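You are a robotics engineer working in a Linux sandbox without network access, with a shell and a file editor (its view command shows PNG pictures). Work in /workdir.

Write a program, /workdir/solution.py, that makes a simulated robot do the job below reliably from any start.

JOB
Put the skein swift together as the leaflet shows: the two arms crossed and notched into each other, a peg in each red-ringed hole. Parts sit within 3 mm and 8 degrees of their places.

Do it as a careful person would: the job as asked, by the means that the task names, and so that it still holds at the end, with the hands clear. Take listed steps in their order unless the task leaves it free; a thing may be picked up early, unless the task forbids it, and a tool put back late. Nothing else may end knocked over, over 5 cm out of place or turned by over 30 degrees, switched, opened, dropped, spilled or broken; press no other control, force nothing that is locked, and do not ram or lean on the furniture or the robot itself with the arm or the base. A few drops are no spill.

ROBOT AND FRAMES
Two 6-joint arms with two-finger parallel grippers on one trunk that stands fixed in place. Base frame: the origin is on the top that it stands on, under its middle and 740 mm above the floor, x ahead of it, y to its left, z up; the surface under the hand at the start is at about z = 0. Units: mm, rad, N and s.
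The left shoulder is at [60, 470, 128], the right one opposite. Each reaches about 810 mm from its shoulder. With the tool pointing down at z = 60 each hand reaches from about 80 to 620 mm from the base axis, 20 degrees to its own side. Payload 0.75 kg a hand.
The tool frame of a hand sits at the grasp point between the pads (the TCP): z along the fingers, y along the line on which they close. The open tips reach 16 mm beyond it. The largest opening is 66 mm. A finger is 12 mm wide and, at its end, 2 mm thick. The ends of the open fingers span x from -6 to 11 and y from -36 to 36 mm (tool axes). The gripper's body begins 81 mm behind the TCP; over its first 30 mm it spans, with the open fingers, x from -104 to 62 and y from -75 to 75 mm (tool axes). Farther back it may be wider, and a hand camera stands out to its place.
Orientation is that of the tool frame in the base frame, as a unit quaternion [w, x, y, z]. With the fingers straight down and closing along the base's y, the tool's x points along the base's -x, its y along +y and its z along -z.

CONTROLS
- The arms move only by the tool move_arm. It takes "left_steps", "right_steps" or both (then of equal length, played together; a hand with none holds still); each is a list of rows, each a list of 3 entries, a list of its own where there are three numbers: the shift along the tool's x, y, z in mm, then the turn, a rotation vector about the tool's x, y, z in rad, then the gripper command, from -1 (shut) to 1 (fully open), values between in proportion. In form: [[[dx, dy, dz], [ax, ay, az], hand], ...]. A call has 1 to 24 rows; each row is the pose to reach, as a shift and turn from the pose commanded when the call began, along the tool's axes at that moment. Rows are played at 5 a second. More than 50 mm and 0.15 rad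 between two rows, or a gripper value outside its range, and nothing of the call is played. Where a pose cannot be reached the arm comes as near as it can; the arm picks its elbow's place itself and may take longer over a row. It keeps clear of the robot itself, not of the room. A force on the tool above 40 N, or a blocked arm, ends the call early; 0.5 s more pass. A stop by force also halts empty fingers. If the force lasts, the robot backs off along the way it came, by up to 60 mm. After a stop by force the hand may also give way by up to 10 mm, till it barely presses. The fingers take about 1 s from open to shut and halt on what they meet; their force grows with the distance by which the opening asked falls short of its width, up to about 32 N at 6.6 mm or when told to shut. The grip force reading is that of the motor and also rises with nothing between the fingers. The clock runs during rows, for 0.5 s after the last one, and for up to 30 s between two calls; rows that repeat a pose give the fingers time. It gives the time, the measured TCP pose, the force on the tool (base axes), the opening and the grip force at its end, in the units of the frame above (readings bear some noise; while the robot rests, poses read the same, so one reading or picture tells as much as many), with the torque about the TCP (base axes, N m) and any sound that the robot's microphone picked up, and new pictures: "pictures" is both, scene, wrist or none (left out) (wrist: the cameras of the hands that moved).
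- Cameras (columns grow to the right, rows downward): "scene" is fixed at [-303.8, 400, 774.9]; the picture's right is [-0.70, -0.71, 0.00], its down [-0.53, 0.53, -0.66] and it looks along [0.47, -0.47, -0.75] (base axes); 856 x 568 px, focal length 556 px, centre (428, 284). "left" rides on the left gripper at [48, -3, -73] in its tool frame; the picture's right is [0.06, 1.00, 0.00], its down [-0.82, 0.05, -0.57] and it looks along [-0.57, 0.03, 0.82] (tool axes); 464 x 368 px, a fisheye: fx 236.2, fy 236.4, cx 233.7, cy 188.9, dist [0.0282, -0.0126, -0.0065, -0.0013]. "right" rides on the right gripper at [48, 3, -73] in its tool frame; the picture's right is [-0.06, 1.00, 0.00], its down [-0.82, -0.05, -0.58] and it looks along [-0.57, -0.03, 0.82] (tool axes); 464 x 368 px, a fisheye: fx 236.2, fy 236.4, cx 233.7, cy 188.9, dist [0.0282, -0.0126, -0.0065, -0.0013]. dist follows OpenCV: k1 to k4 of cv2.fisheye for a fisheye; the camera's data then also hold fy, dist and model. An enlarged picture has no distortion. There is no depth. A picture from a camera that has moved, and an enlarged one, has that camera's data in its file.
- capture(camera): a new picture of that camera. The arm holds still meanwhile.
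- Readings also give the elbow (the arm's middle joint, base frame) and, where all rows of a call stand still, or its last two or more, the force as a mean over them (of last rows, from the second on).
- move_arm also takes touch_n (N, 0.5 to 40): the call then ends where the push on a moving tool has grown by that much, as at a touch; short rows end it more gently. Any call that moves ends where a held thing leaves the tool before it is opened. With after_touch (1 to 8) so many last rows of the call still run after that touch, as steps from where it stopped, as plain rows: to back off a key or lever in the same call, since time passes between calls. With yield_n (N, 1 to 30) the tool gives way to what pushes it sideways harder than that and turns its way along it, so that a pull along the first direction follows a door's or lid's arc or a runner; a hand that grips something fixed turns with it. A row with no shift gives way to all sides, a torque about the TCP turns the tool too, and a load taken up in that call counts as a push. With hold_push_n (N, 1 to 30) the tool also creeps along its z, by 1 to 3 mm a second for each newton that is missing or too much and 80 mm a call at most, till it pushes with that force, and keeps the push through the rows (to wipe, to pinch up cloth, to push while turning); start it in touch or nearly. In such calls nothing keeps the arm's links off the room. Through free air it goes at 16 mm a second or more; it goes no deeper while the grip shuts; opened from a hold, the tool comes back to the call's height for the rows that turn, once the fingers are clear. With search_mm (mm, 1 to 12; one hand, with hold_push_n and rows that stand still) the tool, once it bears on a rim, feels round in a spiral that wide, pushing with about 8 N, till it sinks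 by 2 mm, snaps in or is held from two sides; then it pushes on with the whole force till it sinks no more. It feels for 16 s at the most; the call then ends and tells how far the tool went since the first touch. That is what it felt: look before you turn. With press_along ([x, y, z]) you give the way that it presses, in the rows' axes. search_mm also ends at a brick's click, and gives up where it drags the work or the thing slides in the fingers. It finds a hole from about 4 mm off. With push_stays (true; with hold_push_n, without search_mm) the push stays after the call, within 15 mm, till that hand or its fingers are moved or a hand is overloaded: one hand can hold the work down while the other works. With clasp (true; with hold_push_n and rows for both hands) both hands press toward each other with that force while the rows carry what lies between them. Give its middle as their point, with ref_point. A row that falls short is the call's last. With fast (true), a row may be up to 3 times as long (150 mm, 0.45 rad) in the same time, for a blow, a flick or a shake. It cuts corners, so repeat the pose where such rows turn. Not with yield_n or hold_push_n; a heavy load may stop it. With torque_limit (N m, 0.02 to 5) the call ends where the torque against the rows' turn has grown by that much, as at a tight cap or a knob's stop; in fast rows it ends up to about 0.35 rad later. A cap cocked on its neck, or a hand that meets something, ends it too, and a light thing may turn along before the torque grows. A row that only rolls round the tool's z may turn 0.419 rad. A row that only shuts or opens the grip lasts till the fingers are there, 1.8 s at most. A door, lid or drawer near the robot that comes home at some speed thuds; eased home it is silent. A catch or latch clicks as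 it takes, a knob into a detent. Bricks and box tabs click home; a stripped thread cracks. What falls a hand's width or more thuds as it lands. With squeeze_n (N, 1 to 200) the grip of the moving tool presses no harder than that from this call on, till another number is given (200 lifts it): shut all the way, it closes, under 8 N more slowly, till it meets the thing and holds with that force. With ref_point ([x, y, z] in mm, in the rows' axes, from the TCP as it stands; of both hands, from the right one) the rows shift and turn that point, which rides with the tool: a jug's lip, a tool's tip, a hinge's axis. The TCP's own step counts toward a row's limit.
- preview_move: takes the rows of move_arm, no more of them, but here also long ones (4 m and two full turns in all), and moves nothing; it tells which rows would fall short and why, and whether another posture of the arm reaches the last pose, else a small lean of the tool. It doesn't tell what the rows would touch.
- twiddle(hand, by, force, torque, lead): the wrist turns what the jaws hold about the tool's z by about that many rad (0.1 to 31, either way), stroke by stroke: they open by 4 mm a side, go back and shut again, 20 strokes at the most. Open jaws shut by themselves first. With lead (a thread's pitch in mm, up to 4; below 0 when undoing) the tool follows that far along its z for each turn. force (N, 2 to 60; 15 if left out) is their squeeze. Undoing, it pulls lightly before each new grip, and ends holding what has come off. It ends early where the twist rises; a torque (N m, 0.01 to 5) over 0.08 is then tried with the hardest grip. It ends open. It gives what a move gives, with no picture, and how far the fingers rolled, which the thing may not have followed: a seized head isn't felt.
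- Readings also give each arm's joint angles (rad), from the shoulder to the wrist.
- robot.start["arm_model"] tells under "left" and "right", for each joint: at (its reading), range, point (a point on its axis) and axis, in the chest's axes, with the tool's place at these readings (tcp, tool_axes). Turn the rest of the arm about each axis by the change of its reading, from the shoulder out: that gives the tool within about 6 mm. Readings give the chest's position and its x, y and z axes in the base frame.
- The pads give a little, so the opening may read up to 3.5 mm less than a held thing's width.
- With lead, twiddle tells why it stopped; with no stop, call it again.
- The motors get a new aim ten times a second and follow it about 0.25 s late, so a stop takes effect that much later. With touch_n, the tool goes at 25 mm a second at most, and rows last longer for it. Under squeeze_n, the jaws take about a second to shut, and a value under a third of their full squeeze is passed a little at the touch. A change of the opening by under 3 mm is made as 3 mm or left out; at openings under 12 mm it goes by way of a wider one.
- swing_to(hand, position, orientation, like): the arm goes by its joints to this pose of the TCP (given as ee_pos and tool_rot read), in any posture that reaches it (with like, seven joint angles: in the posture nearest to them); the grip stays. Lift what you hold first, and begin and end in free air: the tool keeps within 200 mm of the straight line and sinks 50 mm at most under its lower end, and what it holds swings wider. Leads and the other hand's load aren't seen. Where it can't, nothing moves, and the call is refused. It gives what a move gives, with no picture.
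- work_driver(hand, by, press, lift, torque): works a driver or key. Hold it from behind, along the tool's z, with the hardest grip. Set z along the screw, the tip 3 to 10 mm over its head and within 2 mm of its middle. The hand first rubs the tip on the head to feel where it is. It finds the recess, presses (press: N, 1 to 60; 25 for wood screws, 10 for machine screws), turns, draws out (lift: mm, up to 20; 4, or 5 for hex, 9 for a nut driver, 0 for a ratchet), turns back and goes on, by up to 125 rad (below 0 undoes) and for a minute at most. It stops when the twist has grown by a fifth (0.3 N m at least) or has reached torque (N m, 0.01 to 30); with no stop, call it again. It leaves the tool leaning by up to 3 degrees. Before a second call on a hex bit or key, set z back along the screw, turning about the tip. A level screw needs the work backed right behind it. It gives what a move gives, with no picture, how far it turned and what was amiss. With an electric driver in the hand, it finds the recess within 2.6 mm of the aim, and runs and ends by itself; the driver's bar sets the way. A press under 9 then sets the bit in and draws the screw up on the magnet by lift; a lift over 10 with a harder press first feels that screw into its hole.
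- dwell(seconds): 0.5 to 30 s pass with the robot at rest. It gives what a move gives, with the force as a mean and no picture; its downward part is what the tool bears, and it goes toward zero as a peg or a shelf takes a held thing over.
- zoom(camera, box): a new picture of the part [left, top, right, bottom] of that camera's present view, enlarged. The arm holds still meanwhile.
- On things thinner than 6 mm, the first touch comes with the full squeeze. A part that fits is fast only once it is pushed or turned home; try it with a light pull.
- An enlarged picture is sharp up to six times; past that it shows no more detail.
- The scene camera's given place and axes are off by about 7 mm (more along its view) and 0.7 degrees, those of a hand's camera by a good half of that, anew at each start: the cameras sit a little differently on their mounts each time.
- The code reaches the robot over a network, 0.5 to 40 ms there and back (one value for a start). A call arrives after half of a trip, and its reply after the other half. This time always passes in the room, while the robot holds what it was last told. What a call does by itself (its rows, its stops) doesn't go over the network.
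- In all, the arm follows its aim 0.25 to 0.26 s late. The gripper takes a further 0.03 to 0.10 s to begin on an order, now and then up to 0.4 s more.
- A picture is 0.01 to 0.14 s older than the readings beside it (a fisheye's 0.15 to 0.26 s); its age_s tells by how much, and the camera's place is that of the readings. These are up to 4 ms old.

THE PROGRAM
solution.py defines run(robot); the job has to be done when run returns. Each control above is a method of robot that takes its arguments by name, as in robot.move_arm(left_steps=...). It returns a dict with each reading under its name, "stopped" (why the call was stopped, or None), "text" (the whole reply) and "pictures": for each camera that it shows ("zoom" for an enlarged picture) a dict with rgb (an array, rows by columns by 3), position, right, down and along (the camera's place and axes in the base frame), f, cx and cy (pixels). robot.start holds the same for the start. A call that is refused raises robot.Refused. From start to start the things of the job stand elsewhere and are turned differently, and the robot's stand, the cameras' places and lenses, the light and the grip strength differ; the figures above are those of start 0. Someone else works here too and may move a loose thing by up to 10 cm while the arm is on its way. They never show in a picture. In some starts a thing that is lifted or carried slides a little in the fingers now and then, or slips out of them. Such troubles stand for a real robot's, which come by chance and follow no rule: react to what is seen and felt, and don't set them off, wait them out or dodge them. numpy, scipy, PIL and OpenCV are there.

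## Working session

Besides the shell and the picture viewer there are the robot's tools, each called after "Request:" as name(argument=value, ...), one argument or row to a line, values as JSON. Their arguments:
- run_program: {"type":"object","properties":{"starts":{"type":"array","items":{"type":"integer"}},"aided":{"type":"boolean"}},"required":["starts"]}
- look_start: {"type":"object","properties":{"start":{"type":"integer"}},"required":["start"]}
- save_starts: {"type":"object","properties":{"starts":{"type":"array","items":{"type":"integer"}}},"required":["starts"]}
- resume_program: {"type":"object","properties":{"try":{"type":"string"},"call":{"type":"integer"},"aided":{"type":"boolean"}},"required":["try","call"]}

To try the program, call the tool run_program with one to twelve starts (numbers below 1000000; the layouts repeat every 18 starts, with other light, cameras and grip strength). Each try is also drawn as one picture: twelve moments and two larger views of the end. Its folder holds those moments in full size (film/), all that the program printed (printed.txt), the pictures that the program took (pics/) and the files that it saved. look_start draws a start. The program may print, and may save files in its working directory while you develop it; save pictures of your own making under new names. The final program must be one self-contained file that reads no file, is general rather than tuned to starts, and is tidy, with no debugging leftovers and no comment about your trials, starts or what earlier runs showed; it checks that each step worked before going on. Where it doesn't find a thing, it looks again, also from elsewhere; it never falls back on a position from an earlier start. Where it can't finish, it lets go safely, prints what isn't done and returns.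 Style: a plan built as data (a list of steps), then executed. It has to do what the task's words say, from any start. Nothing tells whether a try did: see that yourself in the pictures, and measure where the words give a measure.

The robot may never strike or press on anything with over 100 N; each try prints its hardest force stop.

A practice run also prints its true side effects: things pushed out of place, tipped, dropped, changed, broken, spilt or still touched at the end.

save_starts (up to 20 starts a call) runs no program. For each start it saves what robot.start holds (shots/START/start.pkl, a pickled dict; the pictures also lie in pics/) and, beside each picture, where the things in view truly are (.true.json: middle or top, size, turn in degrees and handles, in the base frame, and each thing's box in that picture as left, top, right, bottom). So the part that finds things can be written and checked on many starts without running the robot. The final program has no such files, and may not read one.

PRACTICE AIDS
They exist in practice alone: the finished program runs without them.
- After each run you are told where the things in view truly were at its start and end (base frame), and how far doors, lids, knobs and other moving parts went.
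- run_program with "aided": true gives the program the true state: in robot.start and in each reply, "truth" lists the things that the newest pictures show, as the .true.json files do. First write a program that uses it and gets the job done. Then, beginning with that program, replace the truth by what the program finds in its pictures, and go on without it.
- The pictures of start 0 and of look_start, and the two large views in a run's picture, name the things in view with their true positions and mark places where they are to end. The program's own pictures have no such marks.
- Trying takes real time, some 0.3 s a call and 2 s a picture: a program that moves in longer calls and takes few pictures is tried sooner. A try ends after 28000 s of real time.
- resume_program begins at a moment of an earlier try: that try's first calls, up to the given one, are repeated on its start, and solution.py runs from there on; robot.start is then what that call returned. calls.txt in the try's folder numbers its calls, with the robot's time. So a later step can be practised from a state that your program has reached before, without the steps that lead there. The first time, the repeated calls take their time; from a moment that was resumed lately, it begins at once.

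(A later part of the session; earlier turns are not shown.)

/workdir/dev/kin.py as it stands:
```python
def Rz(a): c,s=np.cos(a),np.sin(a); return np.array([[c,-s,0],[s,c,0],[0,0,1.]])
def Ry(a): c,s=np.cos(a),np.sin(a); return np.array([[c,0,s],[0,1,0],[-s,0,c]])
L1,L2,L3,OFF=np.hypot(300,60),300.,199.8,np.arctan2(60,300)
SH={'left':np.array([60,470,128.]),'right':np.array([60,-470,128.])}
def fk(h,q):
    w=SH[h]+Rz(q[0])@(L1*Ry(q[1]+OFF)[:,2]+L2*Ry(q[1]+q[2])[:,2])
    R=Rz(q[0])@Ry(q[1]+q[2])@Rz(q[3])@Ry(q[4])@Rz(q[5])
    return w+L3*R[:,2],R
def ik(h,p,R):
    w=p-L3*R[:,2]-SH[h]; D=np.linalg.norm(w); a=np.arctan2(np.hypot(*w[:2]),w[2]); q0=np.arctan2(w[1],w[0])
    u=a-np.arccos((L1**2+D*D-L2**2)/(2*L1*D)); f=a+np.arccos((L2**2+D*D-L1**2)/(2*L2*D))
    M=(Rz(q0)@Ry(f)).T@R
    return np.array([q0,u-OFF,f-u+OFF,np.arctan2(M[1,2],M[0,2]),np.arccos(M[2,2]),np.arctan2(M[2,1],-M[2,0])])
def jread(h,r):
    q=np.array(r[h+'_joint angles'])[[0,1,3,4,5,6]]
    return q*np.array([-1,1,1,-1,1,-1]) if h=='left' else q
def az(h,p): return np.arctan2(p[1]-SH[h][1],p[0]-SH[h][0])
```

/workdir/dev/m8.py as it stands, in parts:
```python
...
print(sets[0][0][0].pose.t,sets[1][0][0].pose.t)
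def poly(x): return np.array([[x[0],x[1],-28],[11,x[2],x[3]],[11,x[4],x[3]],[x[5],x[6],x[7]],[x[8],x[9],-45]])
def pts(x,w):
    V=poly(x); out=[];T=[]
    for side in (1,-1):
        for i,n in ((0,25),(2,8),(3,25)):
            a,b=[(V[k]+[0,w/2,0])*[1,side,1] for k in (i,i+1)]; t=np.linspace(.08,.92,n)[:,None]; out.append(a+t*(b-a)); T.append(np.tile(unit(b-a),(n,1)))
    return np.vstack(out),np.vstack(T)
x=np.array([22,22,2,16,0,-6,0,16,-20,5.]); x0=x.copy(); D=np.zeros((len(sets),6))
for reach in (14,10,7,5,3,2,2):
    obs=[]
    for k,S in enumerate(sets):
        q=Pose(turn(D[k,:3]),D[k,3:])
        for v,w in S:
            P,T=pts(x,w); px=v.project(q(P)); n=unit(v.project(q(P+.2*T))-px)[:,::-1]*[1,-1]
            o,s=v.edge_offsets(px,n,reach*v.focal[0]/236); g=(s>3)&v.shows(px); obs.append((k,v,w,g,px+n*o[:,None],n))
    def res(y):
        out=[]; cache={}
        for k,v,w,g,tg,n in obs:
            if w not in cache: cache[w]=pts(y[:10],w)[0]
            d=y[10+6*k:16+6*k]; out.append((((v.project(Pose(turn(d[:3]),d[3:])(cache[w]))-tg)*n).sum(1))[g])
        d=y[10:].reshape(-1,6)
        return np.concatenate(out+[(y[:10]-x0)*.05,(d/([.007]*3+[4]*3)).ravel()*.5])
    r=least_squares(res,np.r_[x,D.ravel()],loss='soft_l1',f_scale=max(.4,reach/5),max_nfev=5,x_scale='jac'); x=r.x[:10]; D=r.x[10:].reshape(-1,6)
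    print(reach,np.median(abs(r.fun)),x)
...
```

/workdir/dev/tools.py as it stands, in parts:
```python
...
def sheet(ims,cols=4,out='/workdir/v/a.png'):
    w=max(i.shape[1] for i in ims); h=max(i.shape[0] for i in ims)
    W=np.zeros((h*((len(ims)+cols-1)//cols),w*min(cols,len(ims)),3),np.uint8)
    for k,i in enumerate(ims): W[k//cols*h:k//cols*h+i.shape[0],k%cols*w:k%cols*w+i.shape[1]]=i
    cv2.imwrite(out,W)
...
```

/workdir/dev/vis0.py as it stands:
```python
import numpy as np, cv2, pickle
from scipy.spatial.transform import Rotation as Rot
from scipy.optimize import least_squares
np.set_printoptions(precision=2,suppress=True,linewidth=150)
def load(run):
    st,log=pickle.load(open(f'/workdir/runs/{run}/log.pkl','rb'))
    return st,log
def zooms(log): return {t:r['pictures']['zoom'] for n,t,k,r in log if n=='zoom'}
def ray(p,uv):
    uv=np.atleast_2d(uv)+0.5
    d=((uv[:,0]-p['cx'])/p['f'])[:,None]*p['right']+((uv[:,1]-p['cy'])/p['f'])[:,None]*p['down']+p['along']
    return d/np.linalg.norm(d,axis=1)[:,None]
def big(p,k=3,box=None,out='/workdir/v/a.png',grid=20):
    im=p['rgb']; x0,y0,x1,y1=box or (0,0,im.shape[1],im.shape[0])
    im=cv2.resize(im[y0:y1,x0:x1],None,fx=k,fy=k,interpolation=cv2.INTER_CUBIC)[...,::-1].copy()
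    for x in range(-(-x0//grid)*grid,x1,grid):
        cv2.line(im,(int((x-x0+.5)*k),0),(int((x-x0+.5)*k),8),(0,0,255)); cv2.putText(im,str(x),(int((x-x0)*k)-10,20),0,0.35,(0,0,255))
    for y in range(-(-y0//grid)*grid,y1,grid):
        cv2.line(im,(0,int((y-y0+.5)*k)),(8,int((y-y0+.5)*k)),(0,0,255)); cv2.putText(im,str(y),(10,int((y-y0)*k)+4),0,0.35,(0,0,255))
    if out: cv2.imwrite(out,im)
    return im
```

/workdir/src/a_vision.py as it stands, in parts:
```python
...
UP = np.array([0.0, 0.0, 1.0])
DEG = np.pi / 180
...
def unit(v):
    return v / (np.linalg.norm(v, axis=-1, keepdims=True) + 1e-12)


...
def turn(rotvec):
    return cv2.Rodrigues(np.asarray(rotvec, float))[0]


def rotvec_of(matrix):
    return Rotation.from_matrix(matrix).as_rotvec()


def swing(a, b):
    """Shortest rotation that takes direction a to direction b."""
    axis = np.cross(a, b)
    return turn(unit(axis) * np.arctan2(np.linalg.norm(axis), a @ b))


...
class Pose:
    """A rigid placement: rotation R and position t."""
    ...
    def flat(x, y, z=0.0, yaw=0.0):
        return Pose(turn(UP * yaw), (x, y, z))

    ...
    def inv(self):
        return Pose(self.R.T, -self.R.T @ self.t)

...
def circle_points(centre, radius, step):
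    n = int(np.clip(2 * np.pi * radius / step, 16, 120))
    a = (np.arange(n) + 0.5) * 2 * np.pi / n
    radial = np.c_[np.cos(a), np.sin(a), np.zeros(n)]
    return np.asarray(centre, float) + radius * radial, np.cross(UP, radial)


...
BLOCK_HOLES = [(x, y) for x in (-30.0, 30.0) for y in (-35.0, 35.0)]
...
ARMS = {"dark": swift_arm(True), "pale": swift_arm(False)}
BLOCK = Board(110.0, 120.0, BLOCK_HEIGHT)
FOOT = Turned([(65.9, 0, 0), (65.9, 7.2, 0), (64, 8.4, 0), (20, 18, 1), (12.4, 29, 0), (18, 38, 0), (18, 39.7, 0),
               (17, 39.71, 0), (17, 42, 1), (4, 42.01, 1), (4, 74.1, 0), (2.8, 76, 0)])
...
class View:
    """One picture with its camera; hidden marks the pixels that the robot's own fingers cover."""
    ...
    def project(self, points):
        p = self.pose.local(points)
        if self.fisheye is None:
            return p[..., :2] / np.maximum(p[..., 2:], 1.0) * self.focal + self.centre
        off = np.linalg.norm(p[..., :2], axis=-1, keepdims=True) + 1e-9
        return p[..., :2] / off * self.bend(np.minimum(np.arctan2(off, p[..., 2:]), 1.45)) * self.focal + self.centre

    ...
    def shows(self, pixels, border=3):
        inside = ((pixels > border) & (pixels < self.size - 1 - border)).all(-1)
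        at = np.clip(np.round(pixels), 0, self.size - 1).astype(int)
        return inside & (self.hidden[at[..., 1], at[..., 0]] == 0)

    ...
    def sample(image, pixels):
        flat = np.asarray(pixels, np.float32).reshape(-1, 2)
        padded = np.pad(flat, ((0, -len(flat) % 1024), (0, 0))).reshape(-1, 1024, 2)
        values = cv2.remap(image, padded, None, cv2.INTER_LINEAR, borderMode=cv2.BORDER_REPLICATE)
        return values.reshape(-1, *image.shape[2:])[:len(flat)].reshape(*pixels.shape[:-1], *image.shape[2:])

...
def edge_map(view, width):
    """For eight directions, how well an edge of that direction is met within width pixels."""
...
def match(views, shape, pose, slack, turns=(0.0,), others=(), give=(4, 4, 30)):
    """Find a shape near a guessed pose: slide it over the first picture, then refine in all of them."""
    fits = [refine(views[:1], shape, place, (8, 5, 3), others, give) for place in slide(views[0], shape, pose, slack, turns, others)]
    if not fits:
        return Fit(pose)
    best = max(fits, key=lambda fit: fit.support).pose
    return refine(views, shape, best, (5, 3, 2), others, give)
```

```bash
cd /workdir/dev; python3 - <<'E'
s=open('m8.py').read()
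s=s.replace("def poly(x): return np.array([[x[0],x[1],-28],[11,x[2],x[3]],[11,x[4],x[3]],[x[5],x[6],x[7]],[x[8],x[9],-45]])","def poly(x): return np.array([[x[0],x[1],-28],[11,x[2],16],[11,x[4],16],[x[5],x[6],x[7]],[x[8],x[9],-15]])")
s=s.replace("x=np.array([22,22,2,16,0,-6,0,16,-20,5.])","x=np.array([20.2,20,0.7,16,0,-0.5,0,17,-10.2,2.8])").replace("for reach in (14,10,7,5,3,2,2):","""for k,S in enumerate(sets):
    v,w=S[0]; P,T=pts(x,w); px=v.project(P); n=unit(v.project(P+.2*T)-px)[:,::-1]*[1,-1]; M=edge_map(v,1); lane=np.round(np.arctan2(n[:,1],n[:,0])*8/np.pi).astype(int)%8
    G=np.array(list(itertools.product(*[np.arange(-9,9.1,.75)]*3))); at=np.clip(np.round(v.project(P+G[:,None])),-1,v.size).astype(int)+1
    m=M[lane,at[...,1],at[...,0]].mean(1); D[k,3:]=G[m.argmax()]
print(D[:,3:].T)
for reach in (4,3,3,2,2,2):""").replace("(y[:10]-x0)*.05,(d/([.007]*3+[4]*3)).ravel()*.5]","(y[:10]-x0)*.3,(d/([.007]*3+[4]*3)).ravel()*1.5]").replace("loss='soft_l1',f_scale=max(.4,reach/5),max_nfev=5","loss='soft_l1',f_scale=1.,max_nfev=8")
s+="\nprint(D[:,3:].T)"
open('m8.py','w').write(s)
E
time python3 m8.py
```

```text
[ 47.58  -1.95 -73.87] [ 48.38   1.9  -73.64]
[[ 0.75  0.75 -0.75 -7.5   0.75  0.75  2.25  0.75 -3.75 -3.75 -6.   -4.5  -0.75 -6.75 -3.   -1.5  -3.75 -1.5  -1.5   3.   -3.75 -3.   -7.5  -3.   -3.75 -2.25 -4.5
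   3.75 -0.75 -0.75 -4.5  -5.25 -0.75  1.5  -3.75 -4.5 ]
 [ 0.   -3.    3.   -3.    0.75  0.    2.25 -3.75  1.5  -2.25  0.75 -3.75 -1.5  -2.25 -2.25  0.    1.5  -1.5   3.   -0.75  6.75 -3.   -0.75 -4.5   4.5   0.75  3.75
  -1.5   2.25  0.75  1.5  -0.75  4.5  -0.75  0.   -0.75]
 [ 0.75 -6.   -7.5   3.   -0.75 -5.25 -3.75  3.   -2.25  9.   -0.75 -5.25 -2.25  4.5   0.    0.75  1.5  -2.25 -3.75 -9.   -8.25 -4.5  -1.5   2.25  0.75  3.    3.75
  -6.    0.   -3.   -0.75  3.75 -3.   -9.   -1.5  -1.5 ]]
4 0.1426287411355764 [19.87 19.07  0.07 16.   -0.01  0.42  0.1  16.   -8.67  2.15]
3 0.13891523109631865 [19.93 18.82 -0.01 16.    0.04  0.5   0.1  16.22 -8.61  2.16]
3 0.13549829227225874 [19.99 18.59 -0.04 16.    0.08  0.55  0.09 16.13 -8.54  2.14]
2 0.13535478444069615 [20.02 18.47 -0.03 16.    0.04  0.53  0.08 16.22 -8.54  2.12]
2 0.1329511615002354 [20.06 18.37  0.   16.    0.04  0.55  0.07 16.2  -8.59  2.15]
2 0.13362822416462683 [20.09 18.27  0.01 16.    0.04  0.55  0.07 16.2  -8.58  2.14]
[[ 20.09  18.27 -28.  ]
 [ 11.     0.01  16.  ]
 [ 11.     0.04  16.  ]
 [  0.55   0.07  16.2 ]
 [ -8.58   2.14 -15.  ]]
[-2.13  0.08 -0.48] [2.87 2.5  4.02] [ 0.05  0.   -0.03] [0.15 0.17 0.26]
[7.84 6.51 9.5 ]
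[[ 0.92  1.02 -0.71 -6.9   0.99  0.46  2.11  0.86 -3.85 -3.52 -5.82 -4.82 -0.47 -6.82 -3.04 -1.57 -3.66 -1.77 -1.6   3.1  -3.54 -3.17 -7.84 -2.75 -3.71 -2.57 -4.47
   3.97 -0.72 -0.67 -4.25 -5.04 -0.75  2.2  -3.9  -4.45]
 [-0.34 -2.6   2.59 -2.73  0.85 -0.18  1.81 -3.63  1.6  -1.97  1.1  -3.96 -1.11 -1.96 -2.42  0.26  1.1  -1.2   3.03 -0.56  6.51 -2.86 -0.85 -4.18  4.63  0.53  4.21
  -1.28  2.51  0.52  1.15 -1.1   4.56 -0.39  0.2  -0.81]
 [ 1.65 -4.9  -6.48  3.13 -0.06 -3.52 -2.98  3.87 -0.85  9.27  0.01 -3.41 -2.01  5.35  0.68  2.05  2.7  -0.74 -2.79 -8.03 -7.94 -2.95  0.12  2.66  1.58  4.14  4.7
  -4.67  1.61 -2.18 -0.1   3.99 -1.45 -9.5   0.03 -0.34]]
real	0m38.412s
user	0m42.427s
sys	0m1.303s
```

```bash
cd /workdir/dev; cat > m9.py <<'E'
from tools import *
exec(open('kin.py').read())
FITS=pickle.load(open('fits.pkl','rb'))
def toolpose(r,h):
    q=r[h+'_tool_rot']; return Pose(Rotation.from_quat([q[1],q[2],q[3],q[0]]).as_matrix(),r[h+'_ee_pos'])
for s in (0,7,11):
    st,log=load(f'008_start{s}'); Z=zooms(log); T={t['name']:t for t in st['truth']}
    for h in ('right','left'):
        M=toolpose(st,h).inv()@View(st['pictures'][h]).pose; obs=[]
        for (s2,tags),(n,p) in FITS.items():
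            if s2!=s or ('arm' in n)!=(h=='left'): continue
            cam=View(Z[tags[0]]).pose; tool=cam@M.inv(); obs.append((n,tags[0],ik(h,tool.t,tool.R),cam.inv()@p))
        def res(x,show=False):
            out=[]
            for n,tag,q,rel in obs:
                p,R=fk(h,q+x[:6]); w=Pose(R,p)@Pose(turn(x[6:9]),x[9:12])@M@rel
                t=Pose.flat(*T[n]['centre'][:2],0,T[n]['yaw']*DEG); e=np.degrees(rotvec_of(w.R@t.R.T))
                if 'foot' in n: e=np.degrees(rotvec_of(swing(UP,w.axis)))
                if show: print('    ',tag,w.t-t.t,e)
                out+=list(w.t-t.t)+list(e*(2 if 'foot' in n else 1))
            return np.r_[out,x[:6]/.05,x[6:9]/.007,x[9:12]/3]
        r=least_squares(res,np.zeros(12),loss='soft_l1'); print(s,h,np.degrees(r.x[:6]),r.x[9:]); 
        if s!=11: res(r.x,True)
E
python3 m9.py
```

```text
0 right [ 0.38  0.27 -0.25 -1.09 -0.1  -2.14] [-4.55  2.96  3.84]
     foot0 [-0.21 -0.1  -0.73] [0.06 0.02 0.  ]
     foot1 [0.16 0.05 0.11] [0.28 0.   0.  ]
     foot2 [0.1  0.45 0.43] [ 0.58 -0.32  0.  ]
     foot3 [ 0.12  0.57 -0.36] [ 0.21 -0.11  0.  ]
     foot4 [ 0.03  0.28 -0.13] [-0.32 -0.15  0.  ]
     foot5 [-0.12  0.05  0.17] [0.27 0.07 0.  ]
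     blk0 [-0.28 -0.63 -0.62] [ 4.59  0.1  -0.17]
     blk1 [-0.2  -0.86  0.37] [-0.28  0.37 -0.05]
     blk2 [-0.52 -1.13  0.5 ] [-0.14  0.58 -0.01]
0 left [-0.93  0.58 -0.39  2.67 -0.25  0.51] [-2.37 -0.4  -2.01]
     dark0 [-0.08 -0.6   0.16] [-0.02  0.09 -0.01]
     dark1 [-0.53  0.74 -0.06] [-0.43  0.06 -0.1 ]
     dark2 [-0.18  0.73  0.49] [ 0.3   0.4  -0.13]
     pale0 [ 0.06  0.04 -0.02] [1.82 0.53 0.4 ]
     pale1 [ 0.33 -0.1   0.08] [ 0.08  0.08 -0.05]
     pale2 [ 0.97 -0.57 -1.  ] [-0.21 -0.06  0.04]
7 right [ 0.36  0.44 -0.51 -0.19 -0.34  2.83] [-1.28  0.15 -3.84]
     foot0 [-0.2   0.   -0.55] [-0.02 -0.04  0.  ]
     foot1 [0.   0.18 0.21] [ 0.26 -0.06  0.  ]
     foot2 [ 0.38  0.66 -0.45] [ 0.63 -0.18  0.  ]
     foot3 [0.03 0.23 0.12] [0.07 0.02 0.  ]
     foot4 [0.25 0.48 0.19] [-0.41 -0.36  0.  ]
     foot5 [-0.19  0.2   0.29] [ 0.23 -0.04  0.  ]
     blk0 [-0.17 -0.9   1.14] [-0.6   0.57  0.28]
     blk1 [-0.25  0.15 -1.72] [4.51 2.79 0.34]
     blk2 [ 0.01 -0.87 -0.21] [-0.24  0.74 -0.16]
7 left [-1.07  0.29 -0.11  3.18 -0.74  3.48] [ 1.55 -0.2  -0.53]
     dark0 [ 0.43 -0.49 -0.07] [-0.08  0.37 -0.18]
     dark1 [-1.26  0.86  0.46] [-0.21  0.19 -0.08]
     dark2 [-0.62  1.02  0.55] [-0.07  0.49 -0.15]
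     pale0 [0.28 0.69 0.42] [2.55 0.19 0.13]
     pale1 [ 0.06 -0.48 -0.4 ] [-0.58  0.23  0.03]
     pale2 [ 1.75 -1.3  -1.47] [-1.03  0.01  0.27]
11 right [-0.22  0.6  -0.68  0.35  1.32 -0.11] [-0.94  3.6  -3.64]
11 left [-0.37  0.09  0.08 -0.58 -1.12 -0.24] [ 6.39 -1.12 -1.2 ]
```

```bash
cd /workdir/dev; cat >> tools.py <<'E'
import json
def start(s):
    st=pickle.load(open(f'/workdir/shots/{s}/start.pkl','rb')); T={}
    for c in ('scene','left','right'):
        for t in json.load(open(f'/workdir/shots/{s}/pics/000_{c}.true.json'))['things']:
            if t['name']!='swift peg': T[{'swift foot':'foot','dark arm':'dark','pale arm':'pale','peg block':'block','swift leaflet':'leaflet'}[t['name']]]=Pose.flat(*t['centre'][:2],0,t['yaw']*DEG)
    return st,T
E
cat > m10.py <<'E'
from tools import *
ims=[]
for s,box in ((1,(380,60,720,380)),(8,(260,90,460,320)),(9,(390,0,780,360)),(11,(140,60,420,340))):
    st,T=start(s); v=View(st['pictures']['scene']); L=T['leaflet']; k=460/(box[2]-box[0])
    im=cv2.resize(v.rgb[box[1]:box[3],box[0]:box[2]],None,fx=k,fy=k,interpolation=cv2.INTER_CUBIC)[...,::-1].copy()
    for P,c in (([-210,-96,0],(0,0,255)),([210,-96,0],(0,0,255)),([-210,96,0],(255,0,0)),([210,96,0],(255,0,0)),([-210,0,265],(0,255,255)),([210,0,265],(0,255,255)),([-210,50,265],(255,0,255)),([210,50,265],(255,0,255))):
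        u=(v.project(L(P))-box[:2])*k; cv2.circle(im,tuple(int(a) for a in u),3,c,-1)
    ims.append(im)
sheet(ims)
S={}
for s in range(18):
    st,T=start(s); v=View(st['pictures']['scene'])
    def col(n,name,p,P):
        px=v.project(p(P)); g=v.shows(px); S.setdefault(name,[]).append(np.median(v.sample(v.lab,px[g]),axis=0))
    for n,sh in (('dark',ARMS['dark']),('pale',ARMS['pale']),('foot',FOOT),('block',BLOCK)):
        f=match([v],sh,T[n],35,give=(1,1,3)); p=f.pose
        if f.support<.5: print(s,n,'sup',round(f.support,2)); continue
        if n in ARMS:
            col(n,n+'top+',p,[[x,0,20] for x in (30,45,60,70)]);col(n,n+'top-',p,[[-x,0,20] for x in (30,45,60,70)])
            col(n,'ring',p,circle_points((115,0,20),9,3)[0]); col(n,'table',p,[[x,y,0] for x in (-100,0,100) for y in (-45,45)])
        if n=='foot': col(n,'brass',p,circle_points((0,0,42),11,3)[0]); col(n,'disc',p,circle_points((0,0,12),48,9)[0])
        if n=='block': col(n,'block',p,[[x,y,24] for x in (-45,0,45) for y in (-50,0,50)]); col(n,'knob',p,[[x,y,90] for x,y in BLOCK_HOLES])
    if 'leaflet' in T: col(0,'paper',T['leaflet'],[[x,-96+z*.45,z] for x in range(-180,181,30) for z in range(30,250,20)])
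for k,a in S.items(): print(k,np.percentile(a,[0,15,50,85,100],axis=0).T.round().astype(int).tolist())
E
python3 m10.py
```

```text
3 pale sup 0.44
6 pale sup 0.44
16 block sup 0.47
darktop+ [[2, 30, 64, 78, 86], [-1, 3, 6, 13, 19], [-1, 2, 6, 16, 24]]
darktop- [[36, 41, 56, 80, 85], [3, 4, 10, 18, 22], [-2, 4, 14, 26, 30]]
ring [[4, 12, 51, 58, 66], [-2, 0, 43, 49, 58], [2, 3, 20, 28, 32]]
table [[36, 56, 68, 74, 81], [-13, -13, -11, -8, -2], [2, 6, 8, 9, 12]]
paletop+ [[4, 22, 84, 92, 96], [-2, -1, 0, 1, 3], [2, 5, 15, 20, 21]]
paletop- [[26, 76, 87, 91, 96], [-2, 0, 1, 2, 3], [-9, 12, 18, 21, 23]]
brass [[60, 76, 85, 91, 94], [-5, -4, -3, -1, 6], [29, 33, 38, 46, 47]]
disc [[37, 42, 46, 55, 58], [-10, -9, -8, -7, -6], [-1, 1, 3, 5, 7]]
block [[50, 62, 68, 74, 75], [5, 6, 8, 10, 12], [27, 29, 33, 35, 36]]
knob [[70, 76, 81, 88, 91], [-10, 0, 1, 3, 5], [12, 13, 22, 26, 27]]
paper [[29, 35, 55, 64, 74], [-3, -2, -2, -1, 0], [3, 4, 8, 12, 13]]
```

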